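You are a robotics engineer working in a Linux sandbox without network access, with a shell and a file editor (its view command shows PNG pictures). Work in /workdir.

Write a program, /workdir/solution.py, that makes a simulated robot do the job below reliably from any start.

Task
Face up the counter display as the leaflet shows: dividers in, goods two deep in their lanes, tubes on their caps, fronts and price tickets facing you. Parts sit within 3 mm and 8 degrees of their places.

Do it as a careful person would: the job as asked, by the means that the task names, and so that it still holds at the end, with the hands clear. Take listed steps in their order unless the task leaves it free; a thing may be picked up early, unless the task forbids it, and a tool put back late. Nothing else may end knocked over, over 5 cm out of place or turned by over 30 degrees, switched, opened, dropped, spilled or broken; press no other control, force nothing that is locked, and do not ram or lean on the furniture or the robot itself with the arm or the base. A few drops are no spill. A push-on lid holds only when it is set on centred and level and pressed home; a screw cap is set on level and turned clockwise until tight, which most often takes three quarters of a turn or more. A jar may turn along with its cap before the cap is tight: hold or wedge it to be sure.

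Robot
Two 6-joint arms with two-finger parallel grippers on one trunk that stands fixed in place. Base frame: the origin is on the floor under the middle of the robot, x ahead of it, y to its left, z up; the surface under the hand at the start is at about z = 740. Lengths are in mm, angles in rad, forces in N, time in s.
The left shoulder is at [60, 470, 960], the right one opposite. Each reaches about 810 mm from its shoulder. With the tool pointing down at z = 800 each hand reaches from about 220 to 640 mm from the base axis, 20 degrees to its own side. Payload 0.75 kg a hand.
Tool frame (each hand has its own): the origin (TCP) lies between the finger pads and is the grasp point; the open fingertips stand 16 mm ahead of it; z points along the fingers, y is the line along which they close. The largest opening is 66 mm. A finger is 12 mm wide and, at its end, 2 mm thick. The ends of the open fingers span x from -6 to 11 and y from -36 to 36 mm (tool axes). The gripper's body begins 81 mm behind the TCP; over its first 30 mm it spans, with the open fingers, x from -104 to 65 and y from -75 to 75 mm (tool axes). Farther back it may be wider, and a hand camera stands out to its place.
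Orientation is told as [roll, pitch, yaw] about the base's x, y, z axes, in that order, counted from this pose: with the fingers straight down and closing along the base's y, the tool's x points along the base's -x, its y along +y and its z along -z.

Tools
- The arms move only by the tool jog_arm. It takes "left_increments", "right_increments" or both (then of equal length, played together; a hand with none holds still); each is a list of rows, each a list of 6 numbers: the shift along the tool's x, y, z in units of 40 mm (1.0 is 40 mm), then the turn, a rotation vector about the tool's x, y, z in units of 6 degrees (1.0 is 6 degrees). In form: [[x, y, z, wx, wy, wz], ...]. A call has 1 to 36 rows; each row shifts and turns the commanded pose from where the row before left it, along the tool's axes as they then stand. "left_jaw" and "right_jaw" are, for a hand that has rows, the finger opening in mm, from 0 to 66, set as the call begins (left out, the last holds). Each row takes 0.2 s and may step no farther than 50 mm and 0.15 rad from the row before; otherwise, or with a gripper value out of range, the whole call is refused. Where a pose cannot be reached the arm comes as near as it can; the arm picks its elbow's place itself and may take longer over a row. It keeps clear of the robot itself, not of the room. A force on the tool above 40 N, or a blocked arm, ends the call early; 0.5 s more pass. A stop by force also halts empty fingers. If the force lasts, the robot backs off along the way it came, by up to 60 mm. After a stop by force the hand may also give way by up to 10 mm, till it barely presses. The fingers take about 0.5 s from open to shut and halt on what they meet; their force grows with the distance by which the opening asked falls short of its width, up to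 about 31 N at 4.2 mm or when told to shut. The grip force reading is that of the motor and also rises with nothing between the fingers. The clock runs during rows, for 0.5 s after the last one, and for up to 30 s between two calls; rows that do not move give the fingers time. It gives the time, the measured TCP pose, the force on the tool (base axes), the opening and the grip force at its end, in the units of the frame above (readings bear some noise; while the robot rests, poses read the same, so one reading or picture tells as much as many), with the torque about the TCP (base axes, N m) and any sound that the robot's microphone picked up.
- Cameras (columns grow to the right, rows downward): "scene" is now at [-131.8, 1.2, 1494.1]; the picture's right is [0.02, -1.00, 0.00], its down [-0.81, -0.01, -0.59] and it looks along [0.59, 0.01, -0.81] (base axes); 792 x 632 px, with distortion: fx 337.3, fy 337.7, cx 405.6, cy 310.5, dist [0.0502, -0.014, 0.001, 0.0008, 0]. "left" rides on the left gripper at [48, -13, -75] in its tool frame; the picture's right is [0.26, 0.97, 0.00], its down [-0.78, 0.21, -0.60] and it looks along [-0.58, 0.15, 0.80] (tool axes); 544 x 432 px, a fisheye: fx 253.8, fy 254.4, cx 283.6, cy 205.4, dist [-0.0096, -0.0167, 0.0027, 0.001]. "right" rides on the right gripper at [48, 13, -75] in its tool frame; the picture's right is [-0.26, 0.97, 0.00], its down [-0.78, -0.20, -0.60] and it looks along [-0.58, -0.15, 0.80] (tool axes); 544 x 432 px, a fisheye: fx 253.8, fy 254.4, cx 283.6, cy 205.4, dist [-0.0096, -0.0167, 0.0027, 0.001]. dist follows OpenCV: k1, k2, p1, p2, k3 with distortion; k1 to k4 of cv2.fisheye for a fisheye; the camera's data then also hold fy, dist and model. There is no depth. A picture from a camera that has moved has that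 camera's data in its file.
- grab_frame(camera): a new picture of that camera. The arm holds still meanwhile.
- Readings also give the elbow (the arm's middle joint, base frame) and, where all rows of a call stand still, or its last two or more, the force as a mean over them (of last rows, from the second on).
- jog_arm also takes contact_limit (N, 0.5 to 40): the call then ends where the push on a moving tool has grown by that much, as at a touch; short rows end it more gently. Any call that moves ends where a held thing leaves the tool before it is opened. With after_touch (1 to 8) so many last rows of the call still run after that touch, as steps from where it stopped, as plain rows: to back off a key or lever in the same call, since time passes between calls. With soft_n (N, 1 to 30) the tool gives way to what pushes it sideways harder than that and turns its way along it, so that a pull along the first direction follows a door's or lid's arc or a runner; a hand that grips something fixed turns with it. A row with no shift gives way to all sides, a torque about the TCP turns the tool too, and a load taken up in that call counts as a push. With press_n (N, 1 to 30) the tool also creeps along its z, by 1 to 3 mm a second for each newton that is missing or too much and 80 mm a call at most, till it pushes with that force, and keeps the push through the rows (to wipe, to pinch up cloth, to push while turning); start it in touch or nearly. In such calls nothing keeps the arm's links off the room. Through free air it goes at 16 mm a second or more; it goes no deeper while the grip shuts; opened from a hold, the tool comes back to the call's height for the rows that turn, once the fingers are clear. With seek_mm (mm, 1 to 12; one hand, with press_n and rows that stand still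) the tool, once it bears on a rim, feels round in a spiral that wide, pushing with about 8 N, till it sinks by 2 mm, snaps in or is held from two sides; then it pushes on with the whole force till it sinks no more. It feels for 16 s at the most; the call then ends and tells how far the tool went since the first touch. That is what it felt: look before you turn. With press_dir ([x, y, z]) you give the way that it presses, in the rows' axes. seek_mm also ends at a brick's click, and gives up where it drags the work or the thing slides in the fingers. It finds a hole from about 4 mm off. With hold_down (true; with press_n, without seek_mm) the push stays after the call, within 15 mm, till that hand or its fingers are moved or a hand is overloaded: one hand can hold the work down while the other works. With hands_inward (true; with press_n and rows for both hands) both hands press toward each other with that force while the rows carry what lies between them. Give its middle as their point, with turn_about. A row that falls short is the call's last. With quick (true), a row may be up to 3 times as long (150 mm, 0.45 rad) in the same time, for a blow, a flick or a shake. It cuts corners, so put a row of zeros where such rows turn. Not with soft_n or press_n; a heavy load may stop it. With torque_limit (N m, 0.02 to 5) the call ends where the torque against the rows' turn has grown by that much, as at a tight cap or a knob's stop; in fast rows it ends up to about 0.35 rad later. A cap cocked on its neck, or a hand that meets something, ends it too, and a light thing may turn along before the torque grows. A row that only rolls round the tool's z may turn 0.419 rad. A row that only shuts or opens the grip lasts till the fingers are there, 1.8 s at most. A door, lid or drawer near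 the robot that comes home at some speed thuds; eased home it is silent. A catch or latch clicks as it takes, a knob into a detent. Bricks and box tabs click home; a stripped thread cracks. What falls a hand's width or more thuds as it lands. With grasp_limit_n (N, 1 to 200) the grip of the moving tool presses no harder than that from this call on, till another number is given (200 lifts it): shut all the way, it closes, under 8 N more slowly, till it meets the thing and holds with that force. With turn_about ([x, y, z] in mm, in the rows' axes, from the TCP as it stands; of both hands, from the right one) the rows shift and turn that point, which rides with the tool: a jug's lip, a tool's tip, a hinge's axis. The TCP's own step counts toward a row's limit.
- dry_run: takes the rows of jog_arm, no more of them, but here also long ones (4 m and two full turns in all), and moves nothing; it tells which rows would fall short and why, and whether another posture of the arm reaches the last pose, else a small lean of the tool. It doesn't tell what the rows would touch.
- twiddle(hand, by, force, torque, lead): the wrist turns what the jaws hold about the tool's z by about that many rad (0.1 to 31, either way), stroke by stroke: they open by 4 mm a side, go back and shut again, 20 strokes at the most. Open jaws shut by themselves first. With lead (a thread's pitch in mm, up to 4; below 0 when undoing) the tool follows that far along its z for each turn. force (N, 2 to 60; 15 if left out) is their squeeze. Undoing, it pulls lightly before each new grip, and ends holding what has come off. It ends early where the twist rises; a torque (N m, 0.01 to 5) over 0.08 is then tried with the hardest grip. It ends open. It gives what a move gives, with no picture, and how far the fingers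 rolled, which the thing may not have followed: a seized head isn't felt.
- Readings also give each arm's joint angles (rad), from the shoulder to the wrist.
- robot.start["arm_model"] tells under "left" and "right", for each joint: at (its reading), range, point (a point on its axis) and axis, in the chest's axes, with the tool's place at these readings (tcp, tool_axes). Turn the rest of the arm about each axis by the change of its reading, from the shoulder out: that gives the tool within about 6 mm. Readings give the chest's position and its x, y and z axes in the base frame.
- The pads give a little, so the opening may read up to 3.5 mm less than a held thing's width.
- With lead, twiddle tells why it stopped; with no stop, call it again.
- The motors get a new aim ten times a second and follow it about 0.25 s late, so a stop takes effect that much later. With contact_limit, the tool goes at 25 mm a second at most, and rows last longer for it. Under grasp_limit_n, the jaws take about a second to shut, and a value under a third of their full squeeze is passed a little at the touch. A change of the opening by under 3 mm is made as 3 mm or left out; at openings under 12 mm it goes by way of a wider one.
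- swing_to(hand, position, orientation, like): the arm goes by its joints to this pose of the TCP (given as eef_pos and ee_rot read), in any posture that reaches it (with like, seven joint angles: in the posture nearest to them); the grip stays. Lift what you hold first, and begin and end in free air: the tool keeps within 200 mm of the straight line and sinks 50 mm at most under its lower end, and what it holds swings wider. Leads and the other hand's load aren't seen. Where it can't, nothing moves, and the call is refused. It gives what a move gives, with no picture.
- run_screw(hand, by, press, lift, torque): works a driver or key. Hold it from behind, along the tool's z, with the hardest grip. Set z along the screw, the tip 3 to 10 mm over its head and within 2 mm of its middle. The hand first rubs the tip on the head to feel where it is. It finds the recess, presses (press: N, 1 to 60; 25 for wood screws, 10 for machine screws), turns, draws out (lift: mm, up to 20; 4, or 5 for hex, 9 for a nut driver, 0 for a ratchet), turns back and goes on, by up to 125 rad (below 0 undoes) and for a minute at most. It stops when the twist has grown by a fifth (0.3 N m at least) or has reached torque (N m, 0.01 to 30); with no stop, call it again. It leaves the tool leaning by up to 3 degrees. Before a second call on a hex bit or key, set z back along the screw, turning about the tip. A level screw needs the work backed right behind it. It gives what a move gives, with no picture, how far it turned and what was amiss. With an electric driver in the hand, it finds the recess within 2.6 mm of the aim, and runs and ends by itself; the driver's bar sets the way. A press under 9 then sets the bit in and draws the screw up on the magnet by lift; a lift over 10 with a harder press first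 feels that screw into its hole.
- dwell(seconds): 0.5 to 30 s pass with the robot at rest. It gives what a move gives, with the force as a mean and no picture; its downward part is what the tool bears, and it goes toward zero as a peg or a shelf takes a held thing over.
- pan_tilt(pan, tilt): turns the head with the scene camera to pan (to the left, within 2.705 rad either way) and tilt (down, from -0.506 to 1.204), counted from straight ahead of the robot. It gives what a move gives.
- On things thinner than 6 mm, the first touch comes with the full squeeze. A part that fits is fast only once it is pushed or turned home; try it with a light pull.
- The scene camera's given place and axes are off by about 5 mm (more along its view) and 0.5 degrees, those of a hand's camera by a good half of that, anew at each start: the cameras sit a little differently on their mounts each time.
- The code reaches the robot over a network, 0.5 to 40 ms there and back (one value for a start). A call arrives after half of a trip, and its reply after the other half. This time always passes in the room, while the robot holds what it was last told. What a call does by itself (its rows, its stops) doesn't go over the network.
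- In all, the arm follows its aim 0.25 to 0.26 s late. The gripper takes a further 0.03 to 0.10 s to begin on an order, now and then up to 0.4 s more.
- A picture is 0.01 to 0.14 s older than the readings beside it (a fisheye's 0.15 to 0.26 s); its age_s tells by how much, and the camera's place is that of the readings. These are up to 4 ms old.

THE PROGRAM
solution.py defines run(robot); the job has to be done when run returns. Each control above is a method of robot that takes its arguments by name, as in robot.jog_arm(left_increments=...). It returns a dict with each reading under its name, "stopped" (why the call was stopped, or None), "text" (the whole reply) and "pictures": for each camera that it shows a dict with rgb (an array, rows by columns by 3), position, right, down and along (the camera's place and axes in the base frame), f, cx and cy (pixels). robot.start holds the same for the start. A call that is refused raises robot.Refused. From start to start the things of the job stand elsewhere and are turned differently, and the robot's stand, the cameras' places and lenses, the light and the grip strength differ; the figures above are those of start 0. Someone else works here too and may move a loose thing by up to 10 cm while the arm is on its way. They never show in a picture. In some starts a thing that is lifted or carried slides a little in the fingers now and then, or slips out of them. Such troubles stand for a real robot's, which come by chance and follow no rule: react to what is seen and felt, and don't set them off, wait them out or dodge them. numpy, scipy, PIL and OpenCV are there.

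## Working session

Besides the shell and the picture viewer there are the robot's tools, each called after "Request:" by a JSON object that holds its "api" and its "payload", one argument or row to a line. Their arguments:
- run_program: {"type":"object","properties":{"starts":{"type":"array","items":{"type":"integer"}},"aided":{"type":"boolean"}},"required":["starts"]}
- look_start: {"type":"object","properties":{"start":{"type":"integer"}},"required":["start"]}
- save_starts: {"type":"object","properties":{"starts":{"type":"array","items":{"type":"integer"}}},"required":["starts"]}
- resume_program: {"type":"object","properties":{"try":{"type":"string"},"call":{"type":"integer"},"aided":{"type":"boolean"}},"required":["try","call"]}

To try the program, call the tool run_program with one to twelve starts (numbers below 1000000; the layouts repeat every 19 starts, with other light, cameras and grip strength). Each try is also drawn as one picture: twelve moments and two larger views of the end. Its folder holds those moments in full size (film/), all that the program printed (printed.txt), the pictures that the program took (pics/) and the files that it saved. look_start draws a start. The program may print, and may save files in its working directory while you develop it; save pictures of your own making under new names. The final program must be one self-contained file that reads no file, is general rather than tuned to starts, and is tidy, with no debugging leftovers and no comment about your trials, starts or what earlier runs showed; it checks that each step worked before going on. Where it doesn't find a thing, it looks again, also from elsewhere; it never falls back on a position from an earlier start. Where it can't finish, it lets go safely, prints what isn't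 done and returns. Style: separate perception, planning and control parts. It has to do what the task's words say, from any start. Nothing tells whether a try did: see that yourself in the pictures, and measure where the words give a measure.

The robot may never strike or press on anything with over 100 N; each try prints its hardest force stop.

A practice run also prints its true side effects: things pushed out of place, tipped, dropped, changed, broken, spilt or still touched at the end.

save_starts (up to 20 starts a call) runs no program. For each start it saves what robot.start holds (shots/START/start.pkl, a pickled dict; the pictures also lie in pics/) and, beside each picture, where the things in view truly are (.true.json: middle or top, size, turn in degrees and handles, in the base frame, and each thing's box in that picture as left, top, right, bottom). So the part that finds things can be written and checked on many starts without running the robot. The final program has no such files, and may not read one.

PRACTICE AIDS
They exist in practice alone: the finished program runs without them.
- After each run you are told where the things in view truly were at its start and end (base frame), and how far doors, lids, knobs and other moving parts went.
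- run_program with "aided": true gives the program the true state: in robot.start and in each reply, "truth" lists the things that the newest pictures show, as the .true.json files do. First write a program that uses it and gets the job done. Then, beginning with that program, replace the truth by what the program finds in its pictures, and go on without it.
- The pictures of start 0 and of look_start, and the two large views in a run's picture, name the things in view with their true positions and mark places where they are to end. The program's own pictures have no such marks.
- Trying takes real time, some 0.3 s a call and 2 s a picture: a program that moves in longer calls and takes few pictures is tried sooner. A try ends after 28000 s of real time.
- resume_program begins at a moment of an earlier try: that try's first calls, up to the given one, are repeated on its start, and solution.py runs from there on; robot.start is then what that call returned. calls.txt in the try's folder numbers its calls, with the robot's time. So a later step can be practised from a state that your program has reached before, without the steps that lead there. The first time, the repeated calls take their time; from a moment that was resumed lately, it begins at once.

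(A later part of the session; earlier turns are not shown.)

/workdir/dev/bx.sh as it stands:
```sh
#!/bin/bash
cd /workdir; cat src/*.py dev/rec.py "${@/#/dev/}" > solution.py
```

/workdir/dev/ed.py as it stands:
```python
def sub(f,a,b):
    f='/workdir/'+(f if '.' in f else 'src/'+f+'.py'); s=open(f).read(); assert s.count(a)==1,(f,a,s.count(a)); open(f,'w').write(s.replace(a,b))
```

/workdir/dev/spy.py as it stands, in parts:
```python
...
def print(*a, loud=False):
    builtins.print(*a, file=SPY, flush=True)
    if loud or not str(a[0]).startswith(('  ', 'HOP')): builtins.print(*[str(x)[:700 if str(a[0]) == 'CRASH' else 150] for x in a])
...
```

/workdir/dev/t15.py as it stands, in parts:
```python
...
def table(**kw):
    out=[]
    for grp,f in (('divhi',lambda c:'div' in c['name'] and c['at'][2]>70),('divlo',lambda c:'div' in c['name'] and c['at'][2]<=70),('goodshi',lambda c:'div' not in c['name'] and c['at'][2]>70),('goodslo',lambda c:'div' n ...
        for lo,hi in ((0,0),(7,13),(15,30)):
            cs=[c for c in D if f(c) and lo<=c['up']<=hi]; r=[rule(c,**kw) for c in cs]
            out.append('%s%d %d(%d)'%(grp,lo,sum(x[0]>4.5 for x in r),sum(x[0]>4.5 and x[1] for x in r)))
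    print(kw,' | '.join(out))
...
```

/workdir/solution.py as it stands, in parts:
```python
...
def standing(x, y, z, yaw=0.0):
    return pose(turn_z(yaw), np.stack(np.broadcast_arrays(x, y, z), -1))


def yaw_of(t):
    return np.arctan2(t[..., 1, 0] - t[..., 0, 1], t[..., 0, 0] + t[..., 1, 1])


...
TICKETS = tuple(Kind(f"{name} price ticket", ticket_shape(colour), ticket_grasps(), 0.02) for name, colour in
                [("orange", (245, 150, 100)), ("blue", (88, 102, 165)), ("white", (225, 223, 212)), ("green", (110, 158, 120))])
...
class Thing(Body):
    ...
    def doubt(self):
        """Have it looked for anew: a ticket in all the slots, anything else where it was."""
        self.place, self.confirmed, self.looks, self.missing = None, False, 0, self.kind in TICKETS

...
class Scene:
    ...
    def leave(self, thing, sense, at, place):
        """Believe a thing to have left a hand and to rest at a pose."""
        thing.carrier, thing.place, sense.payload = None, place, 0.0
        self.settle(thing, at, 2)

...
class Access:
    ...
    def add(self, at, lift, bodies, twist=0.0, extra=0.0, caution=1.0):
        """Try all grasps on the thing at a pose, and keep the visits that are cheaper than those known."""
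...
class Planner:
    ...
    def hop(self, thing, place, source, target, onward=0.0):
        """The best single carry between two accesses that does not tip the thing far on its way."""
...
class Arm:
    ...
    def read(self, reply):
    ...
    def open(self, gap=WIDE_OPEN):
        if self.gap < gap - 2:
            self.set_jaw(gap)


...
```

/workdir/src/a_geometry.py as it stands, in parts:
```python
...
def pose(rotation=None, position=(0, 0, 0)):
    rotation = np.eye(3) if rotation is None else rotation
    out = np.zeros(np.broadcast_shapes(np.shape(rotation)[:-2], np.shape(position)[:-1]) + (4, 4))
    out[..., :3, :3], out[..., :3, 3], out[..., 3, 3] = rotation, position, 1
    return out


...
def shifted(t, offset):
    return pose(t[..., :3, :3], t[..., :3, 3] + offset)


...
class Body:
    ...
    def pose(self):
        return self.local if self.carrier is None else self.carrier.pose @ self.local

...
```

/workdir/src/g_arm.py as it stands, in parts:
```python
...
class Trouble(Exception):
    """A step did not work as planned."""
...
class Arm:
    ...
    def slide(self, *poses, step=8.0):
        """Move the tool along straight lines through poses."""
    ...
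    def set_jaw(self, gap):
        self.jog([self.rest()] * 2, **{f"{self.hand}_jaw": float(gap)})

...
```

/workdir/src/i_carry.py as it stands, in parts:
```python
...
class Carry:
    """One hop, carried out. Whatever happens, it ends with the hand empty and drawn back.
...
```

```bash
cd /workdir; cut -c1-170 runs/032_start81/spy.txt | grep -v "^    " | sed 's/in hand.*|/|/' | head -90
```

```text
truth orange price ticket [408.0, -278.0, 770.0] -90.0 0
truth blue price ticket [408.0, -108.0, 770.0] -90.0 0
truth white price ticket [408.0, -23.0, 770.0] -90.0 0
truth green price ticket [408.0, -193.0, 770.0] -90.0 0
  #8 l d 11.8/3.6 [D78]  1.3s
  #11 r d 5.3/3.8 [D80 gsb35 wt48]  2.4s
HOP #11 t=1658 blue price ticket  [ 408. -108.] -> slot 2           (  82   40    0) r h 56 tilt  0 az  90 lift 30 tw 0 lean 18 cost 26.1
  #14 s d 0.0/0.0 [D92]  0.2s
  #15 r d 1.7/0.5 [D78 *bpt70] err 0.1 0.3 -0.1 yaw 0.0 tilt 0/0.2 at 0.1 42.3 3.9 1.5s
  #17 r d 0.4/0.1 [D92 *bpt37 nt32] err 0.0 0.3 -0.1 yaw 0.0 tilt 0/0.1 at 0.1 42.3 3.9 1.1s
  holds: gap 3.8 (width 5.0) grip 32.5
  watcher far 265 az -33 elev 13 across 0.71
  #26 r d 2.0/0.4 [D59 *bpt41] err 0.7 0.3 -0.4 yaw 0.3 tilt 18/18.3 at 66.8 41.5 104.9 |0.1 -0.1 -0.1 0.8s
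  #27 l d 1.8/0.4 [D76 *bpt85] err -0.4 -0.1 -0.2 yaw 0.2 tilt 18/18.3 at 66.8 40.8 105.1 |0.1 0.3 -0.1 2.2s
  #29 r d 2.0/0.3 [D64 *bpt53] err 0.1 -0.8 0.1 yaw 0.3 tilt 18/17.8 at 81.1 38.0 40.3 |0.1 0.4 -0.1 0.8s
  #30 l d 1.1/0.1 [D78 *bpt85] err 0.2 0.0 -0.1 yaw 0.4 tilt 18/17.8 at 81.1 39.1 40.1 |0.0 -0.1 -0.1 1.1s
  #34 r d 0.1/0.1 [D66 *bpt62] err 0.0 -0.2 -0.4 yaw 0.1 tilt 18/18.2 at 82.2 40.9 33.9 |0.1 -0.2 -0.1 0.9s
  #35 l d 0.8/0.1 [D78 *bpt81] err -0.0 0.3 -0.0 yaw 0.1 tilt 18/18.2 at 82.1 41.5 34.3 |0.0 -0.5 -0.1 1.1s
  #38 r d 0.1/0.0 [D71 *bpt43] err -0.3 0.6 0.3 yaw 0.2 tilt 18/18.0 at 82.8 40.7 24.5 |0.1 -0.5 -0.1 0.8s
  #39 l d 0.3/0.0 [D77 *bpt80] err -0.3 0.5 0.3 yaw 0.2 tilt 18/18.0 at 82.7 40.6 24.5 |0.0 -0.5 -0.1 1.0s
  TROUBLE #42 SABOTAGE no push
Trying anew, for SABOTAGE no push.
  #47 s d 0.0/0.0 [D93]  [bpt found] 0.5s
HOP #47 t=1749 white price ticket [408. -22.] -> slot 3           (  82  -40    0) r h 56 tilt 12 az  90 lift 30 tw 0 lean 18 cost 18.8
  #49 s d 0.0/0.0 [D93]  0.2s
  #50 r d 1.1/0.1 [D76 *wpt97 nt20] err 0.0 0.6 0.3 yaw 0.1 tilt 0/0.3 at -0.1 127.6 4.3 1.0s
  #52 r d 0.2/0.1 [D77 *wpt95] err 0.0 0.5 0.3 yaw 0.1 tilt 0/0.2 at -0.1 127.5 4.3 0.9s
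  holds: gap 3.8 (width 5.0) grip 32.9
  watcher far 246 az -24 elev 21 across 0.70
  #62 r d 0.5/0.1 [D65 *wpt76 nt43] err 0.4 -0.8 0.0 yaw -0.2 tilt 18/18.0 at 66.4 -51.0 102.3 |0.1 -0.8 -0.0 0.8s
  #63 l d 1.4/0.1 [D82 *wpt81] err 0.5 -0.4 -0.2 yaw -0.1 tilt 18/18.0 at 66.6 -50.3 102.1 |0.1 -0.2 -0.0 1.0s
  #65 r d 0.3/0.0 [D68 *wpt59 nt33] err -0.1 -0.1 0.1 yaw 0.2 tilt 18/18.0 at 80.9 -40.0 42.4 |0.1 -0.2 -0.1 1.2s
  #66 l d 0.5/0.1 [D81 *wpt81] err -0.1 -0.0 0.3 yaw 0.2 tilt 18/18.0 at 80.9 -40.0 42.6 |0.1 -0.2 -0.1 1.0s
  #70 r d 0.2/0.0 [D70 *wpt67 nt41] err -0.3 -0.9 0.4 yaw 0.2 tilt 18/18.1 at 82.8 -38.8 33.7 |0.2 -0.2 -0.1 0.8s
  #71 l d 0.6/0.1 [D81 *wpt70] err -0.2 -0.7 0.3 yaw 0.2 tilt 18/18.0 at 82.8 -38.5 33.6 |0.2 -0.0 -0.2 1.3s
  #74 r d 0.3/0.0 [D69 *wpt79 nt39 nt48] err 0.6 -0.0 -0.2 yaw 0.1 tilt 18/18.1 at 82.7 -40.0 25.1 |0.2 0.0 -0.2 0.6s
  #75 l d 0.4/0.1 [D80 *wpt69] err 0.7 0.1 -0.3 yaw 0.1 tilt 18/18.1 at 82.8 -39.8 25.0 |0.2 0.1 -0.2 1.0s
  #79 r d 0.2/0.1 [D65 *wpt62 nt39 nt39] err 0.0 -0.7 -0.7 yaw -0.1 tilt 0/1.1 at 81.5 -39.7 17.3 0.7s
  #80 l d 0.5/0.1 [D82 *wpt74] err -0.0 -0.7 -0.3 yaw -0.0 tilt 0/1.1 at 81.5 -39.5 17.7 0.9s
SABOTAGE overpush
  #84 r d 0.3/0.0 [D60 *wpt42 nt39 nt42] err -2.0 -0.7 -0.4 yaw 0.0 tilt 7/1.2 at 81.5 -39.5 17.7 0.8s
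  #85 l d 0.5/0.1 [D83 *wpt90] err -0.1 -0.2 1.0 yaw 0.1 tilt 7/5.1 at 81.5 -39.3 19.1 2.6s
  #87 r d 0.5/0.0 [D56 *wpt81 nt42] err 0.3 -0.5 0.9 yaw 0.1 tilt 7/6.0 at 81.6 -39.5 19.0 0.7s
  #88 l d 0.2/0.0 [D81 *wpt86] err 0.3 -0.5 0.9 yaw 0.1 tilt 7/6.0 at 81.5 -39.5 19.0 0.9s
  PLACED believed 0.0 0.5 1.0 0/6 true 2.5 1.0 0.0 0/7
HOP #88 t=1833 white price ticket [ 489. -189.] -> slot 3           (  82  -40    0) r h 56 tilt  0 az  90 lift 30 tw 0 lean 6 cost 0.9
  #94 s d 0.0/0.0 [D91]  0.2s
  #95 r d 0.5/0.1 [D80 *wpt77] err 0.3 -0.5 0.9 yaw 0.1 tilt 7/5.9 at 81.6 -39.5 19.0 1.1s
  #97 r d 0.1/0.1 [D73 *wpt81 gpt44 gsb50 gsb40] err 0.2 -0.6 0.8 yaw 0.1 tilt 7/5.8 at 81.6 -39.6 18.9 1.1s
  watcher far 310 az -37 elev 13 across 0.59
  #101 r d 0.6/0.1 [D81 *wpt72 gsb35 wt41] err 0.2 -0.7 0.7 yaw 0.1 tilt 7/5.7 at 81.6 -39.6 18.9 2.1s
  #102 l d 1.2/0.3 [D82 *wpt80] err 0.2 -0.7 0.8 yaw 0.2 tilt 7/5.7 at 81.6 -39.6 18.9 0.9s
  #106 r d 0.2/0.1 [D76 *wpt67 gsb37] err -0.6 -1.0 0.1 yaw 0.0 tilt 0/0.3 at 81.5 -40.0 18.1 2.0s
  #107 l d 1.1/0.2 [D87 *wpt76] err -0.6 -0.9 0.2 yaw 0.1 tilt 0/0.2 at 81.5 -40.0 18.2 0.9s
  #109 r d 0.3/0.0 [D90 *wpt87 gsb49] err -0.5 -0.8 0.2 yaw 0.0 tilt 0/0.2 at 81.5 -39.9 18.2 1.1s
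  #110 l d 1.4/0.2 [D83 *wpt89] err -0.6 -0.8 0.3 yaw 0.1 tilt 0/0.2 at 81.5 -39.9 18.3 0.9s
  #112 r d 0.3/0.0 [D78 *wpt83] err -0.6 -0.8 0.3 yaw 0.1 tilt 0/0.2 at 81.5 -39.8 18.3 1.0s
  #113 l d 0.1/0.0 [D85 *wpt91] err -0.6 -0.8 0.4 yaw 0.1 tilt 0/0.1 at 81.5 -39.8 18.4 1.5s
  PLACED believed -0.0 0.2 0.4 0/0 true 0.5 1.0 0.0 0/0
HOP #113 t=1897 green price ticket [ 408. -193.] -> slot 4           (  81 -120    0) r h 53 tilt 36 az  90 lift 56 tw 0 lean 12 cost 12.3
  #118 s d 0.0/0.0 [D93]  0.2s
  #119 r d 0.9/0.2 [D64 *gpt60] err 0.0 0.2 0.2 yaw 0.0 tilt 0/0.2 at 0.0 -42.9 4.2 1.2s
  #121 r d 0.6/0.1 [D76 *gpt68 wt47] err 0.0 0.2 0.1 yaw 0.0 tilt 0/0.3 at 0.0 -42.9 4.1 0.6s
  holds: gap 3.8 (width 5.0) grip 33.1
  watcher far 230 az -29 elev 20 across 0.73
  #129 r d 0.6/0.1 [D70 *gpt97 wt35] err 0.8 -0.3 -0.5 yaw -0.0 tilt 12/12.2 at 72.3 -149.3 97.1 |0.1 -0.2 -0.0 1.1s
  #130 l d 3.8/0.3 [D86 *gpt96] err 0.9 -0.1 -0.2 yaw 0.0 tilt 12/12.2 at 72.4 -149.1 97.4 |0.0 -0.3 -0.1 1.3s
  #132 r d 0.7/0.1 [D79 *gpt79 wt41] err 0.9 0.1 0.5 yaw 0.2 tilt 12/11.9 at 80.2 -118.9 41.0 |0.1 -0.2 -0.1 0.5s
  #133 l d 0.2/0.0 [D83 *gpt89] err 0.9 0.1 0.5 yaw 0.2 tilt 12/12.0 at 80.3 -118.8 41.1 |0.0 0.1 -0.2 1.2s
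  #136 r d 0.1/0.1 [D80 *gpt79 wt49] err 0.4 0.0 0.5 yaw 0.1 tilt 12/12.5 at 83.0 -119.9 34.1 |0.0 0.1 -0.2 0.5s
  #137 l d 0.2/0.1 [D84 *gpt85] err 0.4 0.0 0.2 yaw 0.2 tilt 12/12.4 at 83.0 -119.8 33.8 |0.1 0.2 -0.2 1.3s
  #140 r d 0.0/0.0 [D81 *gpt71 wt47] err 0.3 -0.1 0.4 yaw 0.1 tilt 12/12.2 at 82.8 -120.2 24.0 |0.1 0.2 -0.2 0.5s
  #141 l d 0.2/0.0 [D84 *gpt93] err 0.2 -0.1 0.2 yaw 0.2 tilt 12/12.2 at 82.7 -120.1 23.8 |0.1 0.3 -0.2 1.3s
  #144 r d 0.1/0.0 [D77 *gpt84 wt46] err 0.2 0.1 -0.6 yaw 0.2 tilt 0/1.5 at 81.5 -120.1 17.4 0.5s
  #145 l d 0.2/0.0 [D86 *gpt94] err 0.2 -0.1 -0.1 yaw 0.3 tilt 0/1.5 at 81.5 -120.0 17.9 1.2s
  #147 r d 0.3/0.1 [D68 *gpt84 wt41] err 0.2 -0.1 -0.1 yaw 0.2 tilt 0/1.9 at 81.3 -120.0 17.9 0.5s
  #148 l d 0.2/0.0 [D89 *gpt96] err 0.1 -0.1 -0.0 yaw 0.3 tilt 0/1.9 at 81.3 -120.0 18.0 1.2s
  #150 r d 0.2/0.1 [D56 *gpt80 wt37] err 0.1 -0.1 -0.0 yaw 0.3 tilt 0/1.9 at 81.3 -120.1 18.0 0.9s
  #151 l d 0.1/0.0 [D88 *gpt95] err 0.1 -0.1 -0.0 yaw 0.3 tilt 0/1.9 at 81.3 -120.1 18.0 1.1s
  PLACED believed -0.2 -0.1 0.0 0/2 true 0.5 0.0 0.0 0/0
HOP #151 t=1978 orange price ticket [ 408. -278.] -> slot 1           (  82  120    0) r h 56 tilt  0 az  90 lift 30 tw 0 lean 18 cost 7.1
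  #157 s d 0.0/0.0 [D92]  0.2s
  #158 r d 0.4/0.1 [D73 *opt91] err 0.1 0.1 -0.2 yaw 0.2 tilt 0/0.3 at -0.1 -127.8 3.8 0.7s
  #160 r d 0.4/0.1 [D80 *opt69] err 0.1 0.1 -0.2 yaw 0.2 tilt 0/0.4 at -0.1 -127.8 3.8 1.1s
  holds: gap 3.8 (width 5.0) grip 33.2
  watcher far 273 az -37 elev 13 across 0.67
  #168 r d 1.3/0.2 [D70 *opt54] err 0.4 0.6 0.3 yaw -0.0 tilt 19/18.4 at 66.6 121.6 107.7 |0.1 0.0 -0.1 0.7s
  #169 l d 2.0/0.3 [D84 *opt93 nt46 wt29] err 0.3 0.4 0.5 yaw -0.0 tilt 19/18.4 at 66.5 121.3 107.8 |0.1 0.2 -0.1 1.5s
  #171 r d 2.0/0.2 [D65 *opt53 nt23] err 0.8 -0.3 -0.6 yaw 0.2 tilt 18/17.6 at 80.6 120.6 39.6 |0.0 0.2 -0.2 1.2s
  #172 l d 0.2/0.0 [D83 *opt86] err -0.3 0.6 -0.3 yaw 0.1 tilt 18/17.6 at 80.5 120.5 39.9 |0.0 0.2 -0.1 1.3s
```

```bash
cd /workdir && cat runs/02[2-9]_*/printed.txt runs/030*/printed.txt | grep -E "Trying anew|Giving up|Not done" | sed -E 's/(orange|navy|white|blue|green) /X /g; s/(left|right) /H /' | cut -c1-130 | sort | uniq -c | sort -rn | head -40; ls -d runs/02[2-9]_* runs/030* | wc -l; grep -l "left the tool" runs/*/printed.txt
```

```text
     27 Trying anew, for it was dropped for practice.
      8 Trying anew, for the X tube has moved.
      7 Not done: groove 1 has no lane divider; groove 2 has no lane divider; groove 3 has no lane divider; back of lane 1 has no X tube; 
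      4 Trying anew, for the H arm was stopped: stopped in row 7 (right hand): the held thing left the tool; the commanded pose is now the
      4 Trying anew, for the H arm did not get there.
      3 Trying anew, for the H arm finds no free way.
      2 Trying anew, for the H hand is held up by something.
      2 Trying anew, for the H arm was stopped: stopped in row 9 (right hand): the held thing left the tool; the commanded pose is now the
      2 Trying anew, for the H arm was stopped: stopped in row 6 (right hand): the held thing left the tool; the commanded pose is now the
      2 Trying anew, for the H arm cannot follow a straight line there.
      1 Trying anew, for the lane divider has moved.
      1 Trying anew, for the fingers did not close on the X price ticket.
      1 Trying anew, for the X serum box has moved.
      1 Trying anew, for the X price ticket has moved.
      1 Trying anew, for the H arm was stopped: stopped in row 8 (right hand): the held thing left the tool; the commanded pose is now the
      1 Trying anew, for the H arm was stopped: stopped in row 7 (left hand): the arm was blocked; the commanded pose is now the measured 
      1 Trying anew, for the H arm was stopped: stopped in row 14 (left hand): the held thing left the tool; the commanded pose is now the
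      1 Trying anew, for something has been moved.
      1 Not done: slot 1 has no X price ticket.
      1 Not done: front of lane 1 has no X tube; slot 1 has no X price ticket; slot 2 has no X price ticket; slot 3 has no X price ticket;
62
runs/017_start5/printed.txt
runs/018_start0/printed.txt
runs/018_start4/printed.txt
runs/020_start5/printed.txt
runs/022_start34/printed.txt
runs/024_start53/printed.txt
runs/026_start5/printed.txt
runs/027_start64/printed.txt
runs/027_start69/printed.txt
runs/028_start70/printed.txt
```

```bash
cd /workdir && cat dev/an33.py; timeout 500 python dev/an33.py 2>&1 | tail -40
```

```text
import glob,re,collections,sys,numpy as np
S=collections.defaultdict(list)
for f in sorted(glob.glob('/workdir/runs/0[12]*/spy.txt')):
    run=f.split('/')[-2]
    if run[:3] in ('025','026') or run[:3]<'017': continue
    for b in open(f).read().split('HOP #')[1:]:
        m=re.match(r'(\d+) t=\d+ (\w+) (tube|serum box) .* ([lr]) h *(\d+) tilt +(\d+) az +(\d+)',b)
        if not m: continue
        h=int(m[5]); top={'white':170,'orange':190,'navy':200,'green':135}[m[2]]
        ty='box' if m[2]=='green' else 'crimp' if h>top else 'crimpside' if h>top-15 else 'body'
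        hold=re.search(r'holds: gap ([\d.]+).*grip ([\d.]+)',b); slip='left the tool' in b
        if not hold and not slip: continue
        ih=re.findall(r'in hand (\S+) (\S+) (\S+)\|(\S+) (\S+) (\S+)',b); ih=np.array(ih[-1],float) if ih else np.full(6,np.nan)
        S[m[2],ty].append((run,int(m[1]),slip,bool(hold),float(hold[1]) if hold else np.nan,float(hold[2]) if hold else np.nan,ih,int(m[6])))
for k,v in sorted(S.items()):
    z=np.array([np.hypot(e[6][0],e[6][2]) for e in v]); print(k,len(v),'slips',sum(e[2] for e in v),'gap %.1f'%np.nanmean([e[4] for e in v]),'slide q50 %.1f q90 %.1f max %.1f'%tuple(np.nanpercentile(z,[50,90,100])),[(e[0][:3]+e[0][9:],e[1],'late' if e[3] else 'lift',e[7]) for e in v if e[2]])
print([(e[0][:3]+e[0][9:],e[4],e[5],e[7]) for e in S['white','crimp']])
('green', 'box') 169 slips 2 gap 46.7 slide q50 1.2 q90 3.3 max 20.8 [('0205', 453, 'lift', 62), ('02234', 390, 'late', 0)]
('navy', 'body') 106 slips 2 gap 49.1 slide q50 1.5 q90 3.2 max 22.6 [('0180', 670, 'late', 56), ('02764', 400, 'late', 56)]
('navy', 'crimp') 53 slips 0 gap 6.6 slide q50 1.2 q90 2.6 max 5.3 []
('navy', 'crimpside') 40 slips 1 gap 7.0 slide q50 1.6 q90 4.2 max 6.1 [('0184', 731, 'lift', 62)]
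('orange', 'body') 88 slips 1 gap 44.6 slide q50 1.3 q90 2.9 max 8.0 [('02453', 794, 'late', 68)]
('orange', 'crimp') 40 slips 0 gap 7.0 slide q50 1.5 q90 2.5 max 3.8 []
('orange', 'crimpside') 53 slips 1 gap 6.9 slide q50 1.6 q90 5.4 max 9.9 [('0175', 727, 'lift', 86)]
('white', 'body') 108 slips 0 gap 45.8 slide q50 1.4 q90 2.5 max 14.5 []
('white', 'crimp') 83 slips 4 gap 7.7 slide q50 1.1 q90 2.2 max 6.1 [('02764', 842, 'lift', 0), ('02764', 926, 'lift', 0), ('02769', 277, 'lift', 12), ('02769', 292, 'lift', 0)]
('white', 'crimpside') 17 slips 1 gap 7.3 slide q50 1.7 q90 2.9 max 6.8 [('02769', 261, 'lift', 38)]
[('0170', 8.1, 31.2, 0), ('0172', 7.6, 21.8, 0), ('0172', 8.2, 22.2, 25), ('0172', 6.8, 22.1, 25), ('0172', 7.2, 22.1, 25), ('0175', 7.4, 33.1, 0), ('0175', 7.4, 32.7, 25), ('0180', 7.3, 30.9, 0), ('0180', 7.7, 31.1, 0), ('0182', 7.5, 21.9, 0), ('0182', 7.9, 22.0, 25), ('0182', 7.3, 22.0, 25), ('0182', 8.2, 22.0, 0), ('0182', 8.1, 22.4, 25), ('0182', 7.9, 22.5, 25), ('0183', 8.5, 32.8, 0), ('0185', 8.5, 32.2, 0), ('0185', 7.2, 32.8, 25), ('0201', 7.8, 20.8, 0), ('0201', 7.8, 21.0, 0), ('0203', 8.8, 33.0, 0), ('0204', 7.1, 33.3, 0), ('0205', 7.5, 33.1, 0), ('0205', 6.9, 33.3, 25), ('0206', 8.0, 33.2, 0), ('0206', 7.3, 33.2, 0), ('02127', 7.0, 24.8, 25), ('02128', 6.8, 22.2, 25), ('02128', 8.8, 22.3, 25), ('02129', 7.6, 32.7, 0), ('02231', 7.9, 32.8, 0), ('02231', 8.2, 32.8, 0), ('02231', 6.8, 33.1, 25), ('02232', 8.2, 31.2, 0), ('02233', 8.4, 33.3, 25), ('02234', 7.8, 26.2, 12), ('02234', 7.5, 25.8, 25), ('02236', 8.2, 33.0, 0), ('02236', 7.2, 33.1, 25), ('02237', 7.8, 32.3, 25), ('02238', 7.7, 30.8, 0), ('02245', 7.4, 28.9, 0), ('02453', 7.0, 32.7, 25), ('02453', 8.1, 33.0, 25), ('02454', 7.8, 29.8, 12), ('02454', 8.4, 30.1, 25), ('02454', 6.5, 29.7, 25), ('02454',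 6.8, 30.1, 25), ('02455', 8.1, 27.4, 0), ('02455', 6.8, 26.8, 25), ('02456', 6.9, 25.9, 25), ('02456', 7.0, 26.1, 25), ('02456', 7.2, 26.0, 25), ('02456', 7.2, 26.1, 12), ('02458', 7.9, 33.1, 0), ('02458', 7.6, 33.1, 0), ('02459', 8.1, 23.6, 0), ('02459', 9.0, 23.7, 25), ('02459', 6.4, 24.0, 25), ('02460', 8.8, 22.4, 0), ('02762', 7.5, 27.9, 0), ('02762', 7.1, 27.5, 25), ('02763', 7.5, 33.2, 0), ('02763', 7.2, 33.6, 0), ('02764', nan, nan, 0), ('02764', 8.6, 30.2, 12), ('02764', nan, nan, 0), ('02764', 8.0, 30.0, 12), ('02765', 8.0, 23.9, 25), ('02766', 7.5, 32.7, 25), ('02767', 7.6, 33.2, 0), ('02768', 7.0, 26.0, 25), ('02769', nan, nan, 12), ('02769', nan, nan, 0), ('02769', 7.6, 33.1, 12), ('02769', 8.1, 32.9, 0), ('02769', 7.3, 32.6, 25), ('02971', 8.2, 32.7, 25), ('02973', 7.5, 33.0, 12), ('02973', 8.9, 32.9, 25), ('02976', 8.6, 21.5, 0), ('02977', 7.5, 24.7, 0), ('02977', 7.5, 25.4, 0)]
```

```bash
cd /workdir && cat > dev/sab2.py <<'E'


_straighten, _pick, _insert, _n = Carry.straighten, Carry.pick, Carry.insert, defaultdict(int)
def sab_straighten(c):
    _n['s'] += 1
    if _n['s'] in (1, 3):
        print('SABOTAGE no push'); c.arm.set_jaw(24); return
    _straighten(c)
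def sab_pick(c):
    _n['p'] += 1
    if _n['p'] == 3:
        print('SABOTAGE lean in rack'); c.arm.slide(shifted(c.arm.pose, -17 * c.scene.display.pose[:3, 0]), step=3); c.arm.slide(shifted(c.arm.pose, 8 * c.scene.display.pose[:3, 0]), step=3)
        raise Trouble('SABOTAGE')
    _pick(c)
def sab_insert(c, depth):
    _n['i'] += 1
    if _n['i'] == 4: raise Trouble('SABOTAGE no insert')
    _insert(c, depth)
Carry.straighten, Carry.pick, Carry.insert = sab_straighten, sab_pick, sab_insert
E
dev/bx.sh spy.py resume.py sab2.py
```

```text
(no output)
```

Request:
{"api": "resume_program", "payload": {
  "try": "030_start81",
  "call": 717,
  "aided": true
}}

```text
start 81: the program ran to its end; ended at 2401 s after 335 calls; force stops 0; side effects: none; picture: runs/033_start81/film.png
truly, at the start (base frame, mm): lane divider middle [351.0, 35.0, 767.0], turned -171.0 degrees; lane divider middle [344.0, -185.0, 767.0], turned -136.0 degrees; lane divider middle [368.0, -503.0, 767.0], turned 27.0 degrees; orange tube middle [413.0, 144.0, 835.0], turned 36.0 degrees; orange tube middle [687.0, -306.0, 835.0], turned -177.0 degrees; orange price ticket middle [408.0, -278.0, 770.0], turned -90.0 degrees; navy tube middle [643.0, -427.0, 840.0], turned 64.0 degrees; navy tube middle [491.0, 245.0, 840.0], turned 29.0 degrees; blue price ticket middle [408.0, -108.0, 770.0], turned -90.0 degrees; white tube middle [633.0, 128.0, 825.0], turned 42.0 degrees; white tube middle [524.0, -562.0, 825.0], turned 122.0 degrees; white price ticket middle [408.0, -23.0, 770.0], turned -90.0 degrees; green serum box middle [473.0, -438.0, 807.0], turned 119.0 degrees; green serum box middle [506.0, 337.0, 807.0], turned -129.0 degrees; green price ticket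 middle [408.0, -193.0, 770.0], turned -90.0 degrees
truly, at the end (base frame, mm): lane divider middle [576.0, -69.0, 787.0], turned 90.0 degrees; lane divider middle [576.0, -230.0, 787.0], turned -90.0 degrees; lane divider middle [575.0, -150.0, 787.0], turned 90.0 degrees; orange tube middle [601.0, -30.0, 865.0], turned -90.0 degrees; orange tube middle [544.0, -30.0, 865.0], turned -90.0 degrees; orange price ticket middle [490.0, -30.0, 784.0], turned -90.0 degrees; navy tube middle [602.0, -110.0, 870.0], turned -90.0 degrees; navy tube middle [545.0, -110.0, 870.0], turned -89.0 degrees; blue price ticket middle [490.0, -110.0, 784.0], turned -90.0 degrees; white tube middle [544.0, -190.0, 855.0], turned -90.0 degrees; white tube middle [599.0, -189.0, 855.0], turned -88.0 degrees; white price ticket middle [490.0, -191.0, 784.0], turned -90.0 degrees; green serum box middle [601.0, -270.0, 837.0], turned -90.0 degrees; green serum box middle [545.0, -270.0, 837.0], turned -90.0 degrees; green price ticket middle [490.0, -270.0, 784.0], turned -90.0 degrees
truth orange price ticket [408.0, -278.0, 770.0] -90.0 0
truth blue price ticket [408.0, -108.0, 770.0] -90.0 0
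truth white price ticket [408.0, -23.0, 770.0] -90.0 0
truth green price ticket [408.0, -193.0, 770.0] -90.0 0
SABOTAGE no push
SABOTAGE lean in rack
Trying anew, for SABOTAGE.
SABOTAGE no push
Trying anew, for SABOTAGE no insert.
The display is faced up.
END calls 332 hops 8 t 2401 real 675 cpu 151 MB 217
```

```bash
cd /workdir && cut -c1-150 runs/033_start81/spy.txt | grep -E "^HOP|PLACED|TROUBLE|SABO|LOST|found|CHECK|slot |JUMP|TURN"
```

```text
HOP #11 t=1657 blue price ticket  [ 408. -108.] -> slot 2           (  81   40    0) r h 56 tilt  0 az  90 lift 30 tw 0 lean 18 cost 26.1
SABOTAGE no push
  PLACED believed 0.1 -0.4 6.4 0/15 true -6.5 -1.0 5.0 0/17
HOP #47 t=1734 blue price ticket  [ 490. -110.] -> slot 2           (  81   40   -0) r h 56 tilt 12 az  90 lift 30 tw 0 lean 18 cost 11.6
  PLACED believed 0.2 -0.2 0.3 0/1 true 0.5 0.0 0.0 0/0
HOP #92 t=1832 white price ticket [408. -22.] -> slot 3           (  82  -40   -0) r h 56 tilt  0 az  90 lift 30 tw 0 lean 18 cost 18.7
SABOTAGE lean in rack
  TROUBLE #107 SABOTAGE
Trying anew, for SABOTAGE.
  #109 s d 0.0/0.0 [D93]  [wpt found] 0.5s
HOP #112 t=1890 white price ticket [409. -23.] -> slot 3           (  82  -40   -0) r h 56 tilt  0 az  90 lift 30 tw 0 lean 18 cost 18.6
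SABOTAGE no push
  #146 l d 0.4/0.1 [D89 *wpt95] err -2.8 2.0 1.7 yaw 1.7 tilt 0/4.7 at 81.3 -38.8 19.8 [wpt JUMP 8] 2.5s
  PLACED believed -0.2 1.3 1.9 2/5 true 0.5 -1.0 0.0 0/0
HOP #149 t=1961 white price ticket [ 489. -189.] -> slot 3           (  81  -39    2) r h 56 tilt  0 az  90 lift 30 tw 0 lean 5 cost 0.4
  PLACED believed 0.2 -0.7 0.4 0/0 true 0.5 -1.0 0.0 0/0
HOP #173 t=2022 green price ticket [ 408. -193.] -> slot 4           (  82 -120   -0) r h 53 tilt 36 az  90 lift 56 tw 0 lean 12 cost 12.3
  TROUBLE #227 SABOTAGE no insert
Trying anew, for SABOTAGE no insert.
  #230 s d 0.0/0.0 [D94]  [gpt found] 0.6s
HOP #233 t=2176 green price ticket [ 408. -192.] -> slot 4           (  82 -120   -0) r h 53 tilt 36 az  90 lift 56 tw 0 lean 12 cost 12.4
  PLACED believed -0.1 0.0 -0.0 0/2 true 0.5 0.0 0.0 0/0
HOP #278 t=2265 orange price ticket [ 408. -278.] -> slot 1           (  82  120   -0) r h 56 tilt  0 az  90 lift 30 tw 0 lean 18 cost 7.1
  PLACED believed 0.3 0.9 0.2 0/1 true 0.5 0.0 0.0 0/0
  CHECK step 4 True
    slot 1 believed 0.5 0.8 0.2 0/0 true 0.5 0.0 0.0 0/0
    slot 2 believed 0.1 -0.1 0.3 0/1 true 0.5 0.0 0.0 0/0
    slot 3 believed 0.2 -0.6 0.2 0/0 true 0.5 -1.0 0.0 0/0
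    slot 4 believed 0.1 0.1 -0.1 0/1 true 0.5 0.0 0.0 0/0
```

```bash
cd /workdir && cat > /tmp/e.py <<'E'
from ed import sub
sub('i_carry','''        if thing.carrier is not None or thing.kind in TICKETS:
            thing.doubt()
        if thing.carrier is not None:
            near = [visit.pose for visit in (self.hop.source, self.visit) if np.linalg.norm(visit.pose[:2, 3] - thing.pose[:2, 3]) < 30]
            ground = near[0][2, 3] if near else self.scene.table.pose[2, 3]
            self.scene.leave(thing, arm.sense, standing(*thing.pose[:2, 3], ground, yaw_of(thing.pose)), None)
''','''        if thing.carrier is not None:
            near = [visit.pose for visit in (self.hop.source, self.visit) if np.linalg.norm(visit.pose[:2, 3] - thing.pose[:2, 3]) < 30]
            ground = near[0][2, 3] if near else self.scene.table.pose[2, 3]
            self.scene.leave(thing, arm.sense, standing(*thing.pose[:2, 3], ground, yaw_of(thing.pose)), None)
            thing.doubt()
        elif thing.kind in TICKETS:
            thing.doubt()
''')
E
PYTHONPATH=dev python /tmp/e.py; cat src/*.py > solution.py; python - <<'E'
import ast,re,collections
s=open('/workdir/solution.py').read(); t=ast.parse(s)
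names=set()
for n in ast.walk(t):
    if isinstance(n,(ast.FunctionDef,ast.ClassDef)): names.add(n.name)
for n in t.body:
    if isinstance(n,ast.Assign):
        for x in ast.walk(n.targets[0]):
            if isinstance(x,ast.Name): names.add(x.id)
    if isinstance(n,(ast.Import,ast.ImportFrom)):
        for a in n.names: names.add(a.asname or a.name)
print([n for n in names if len(re.findall(r'\b'+n+r'\b',s))<2])
print(max(map(len,s.splitlines())), len(s.splitlines()), re.findall(r'.*\b(?:open\(|truth|pickle|start \d).*',s))
E
sed -n 1,60p solution.py
```

```text
['on_level']
147 2864 ['    def open(self, gap=WIDE_OPEN):', '                other.open()', '                    arm.open()', '        arm.open(self.gap)']
"""Face up the counter display: dividers, back row, front row, price tickets.

Parts of this file: geometry, models, perception, planning, control, the job.
Lengths are in mm, angles in rad; poses are 4 x 4 matrices in the base frame.
"""
import itertools
from collections import defaultdict
from contextlib import suppress
from dataclasses import dataclass, replace
from functools import cached_property, lru_cache, partial

import cv2
import numpy as np
from scipy.sparse.csgraph import dijkstra
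from scipy.spatial import ConvexHull
from scipy.spatial.transform import Rotation

# ======================================================================
# Geometry
# ======================================================================

DEG = np.pi / 180
UP = np.array([0.0, 0.0, 1.0])
TCP = np.zeros(3)
TOOL_DOWN = np.diag([-1.0, 1.0, -1.0])


def pose(rotation=None, position=(0, 0, 0)):
    rotation = np.eye(3) if rotation is None else rotation
    out = np.zeros(np.broadcast_shapes(np.shape(rotation)[:-2], np.shape(position)[:-1]) + (4, 4))
    out[..., :3, :3], out[..., :3, 3], out[..., 3, 3] = rotation, position, 1
    return out


def inverse(t):
    back = np.swapaxes(t[..., :3, :3], -1, -2)
    return pose(back, -(back @ t[..., :3, 3:])[..., 0])


def transform(t, points):
    """Points moved by a pose; a stack of poses gives a stack of point lists."""
    shift = t[:3, 3] if t.ndim == 2 else t[..., None, :3, 3]
    return np.asarray(points, float) @ np.swapaxes(t[..., :3, :3], -1, -2) + shift


def shifted(t, offset):
    return pose(t[..., :3, :3], t[..., :3, 3] + offset)


def unit(v):
    v = np.asarray(v, float)
    return v / (np.linalg.norm(v, axis=-1, keepdims=True) + 1e-12)


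def turn(vector):
    return cv2.Rodrigues(np.array(vector, float))[0]


def turn_vector(rotation):
    return Rotation.from_matrix(rotation).as_rotvec()
```

```bash
cd /workdir && grep -n "on_level" -B3 -A10 src/*.py
```

```text
src/c_vision.py-52-            local = unit(np.concatenate([xy, np.ones_like(xy[..., :1])], -1))
src/c_vision.py-53-        return local @ self.pose[:3, :3].T
src/c_vision.py-54-
src/c_vision.py:55:    def on_level(self, pixels, z):
src/c_vision.py-56-        rays, eye = self.rays(pixels), self.pose[:3, 3]
src/c_vision.py-57-        return eye + rays * ((z - eye[2]) / np.minimum(rays[..., 2], -1e-3))[..., None]
src/c_vision.py-58-
src/c_vision.py-59-    def shows(self, pixels, margin=4):
src/c_vision.py-60-        size = np.array(self.rgb.shape[1::-1]) - 1
src/c_vision.py-61-        inside = np.all((pixels > margin) & (pixels < size - margin), -1)
src/c_vision.py-62-        if self.fisheye:
src/c_vision.py-63-            inside &= np.linalg.norm(pixels - self.middle, axis=-1) < IMAGE_CIRCLE - margin
src/c_vision.py-64-        return inside
src/c_vision.py-65-
```

```bash
cd /workdir && sed -i '55,58d' src/c_vision.py && cat src/*.py > solution.py && python -c "
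import solution; print('ok')" && cp solution.py old/solution_034_clean.py && cp -r src old/src_034 && rm -rf __pycache__ && cat > dev/final.py <<'E'
"""usage: paste 'truly' lines in a file"""
E
rm dev/final.py
```

```text
ok
```

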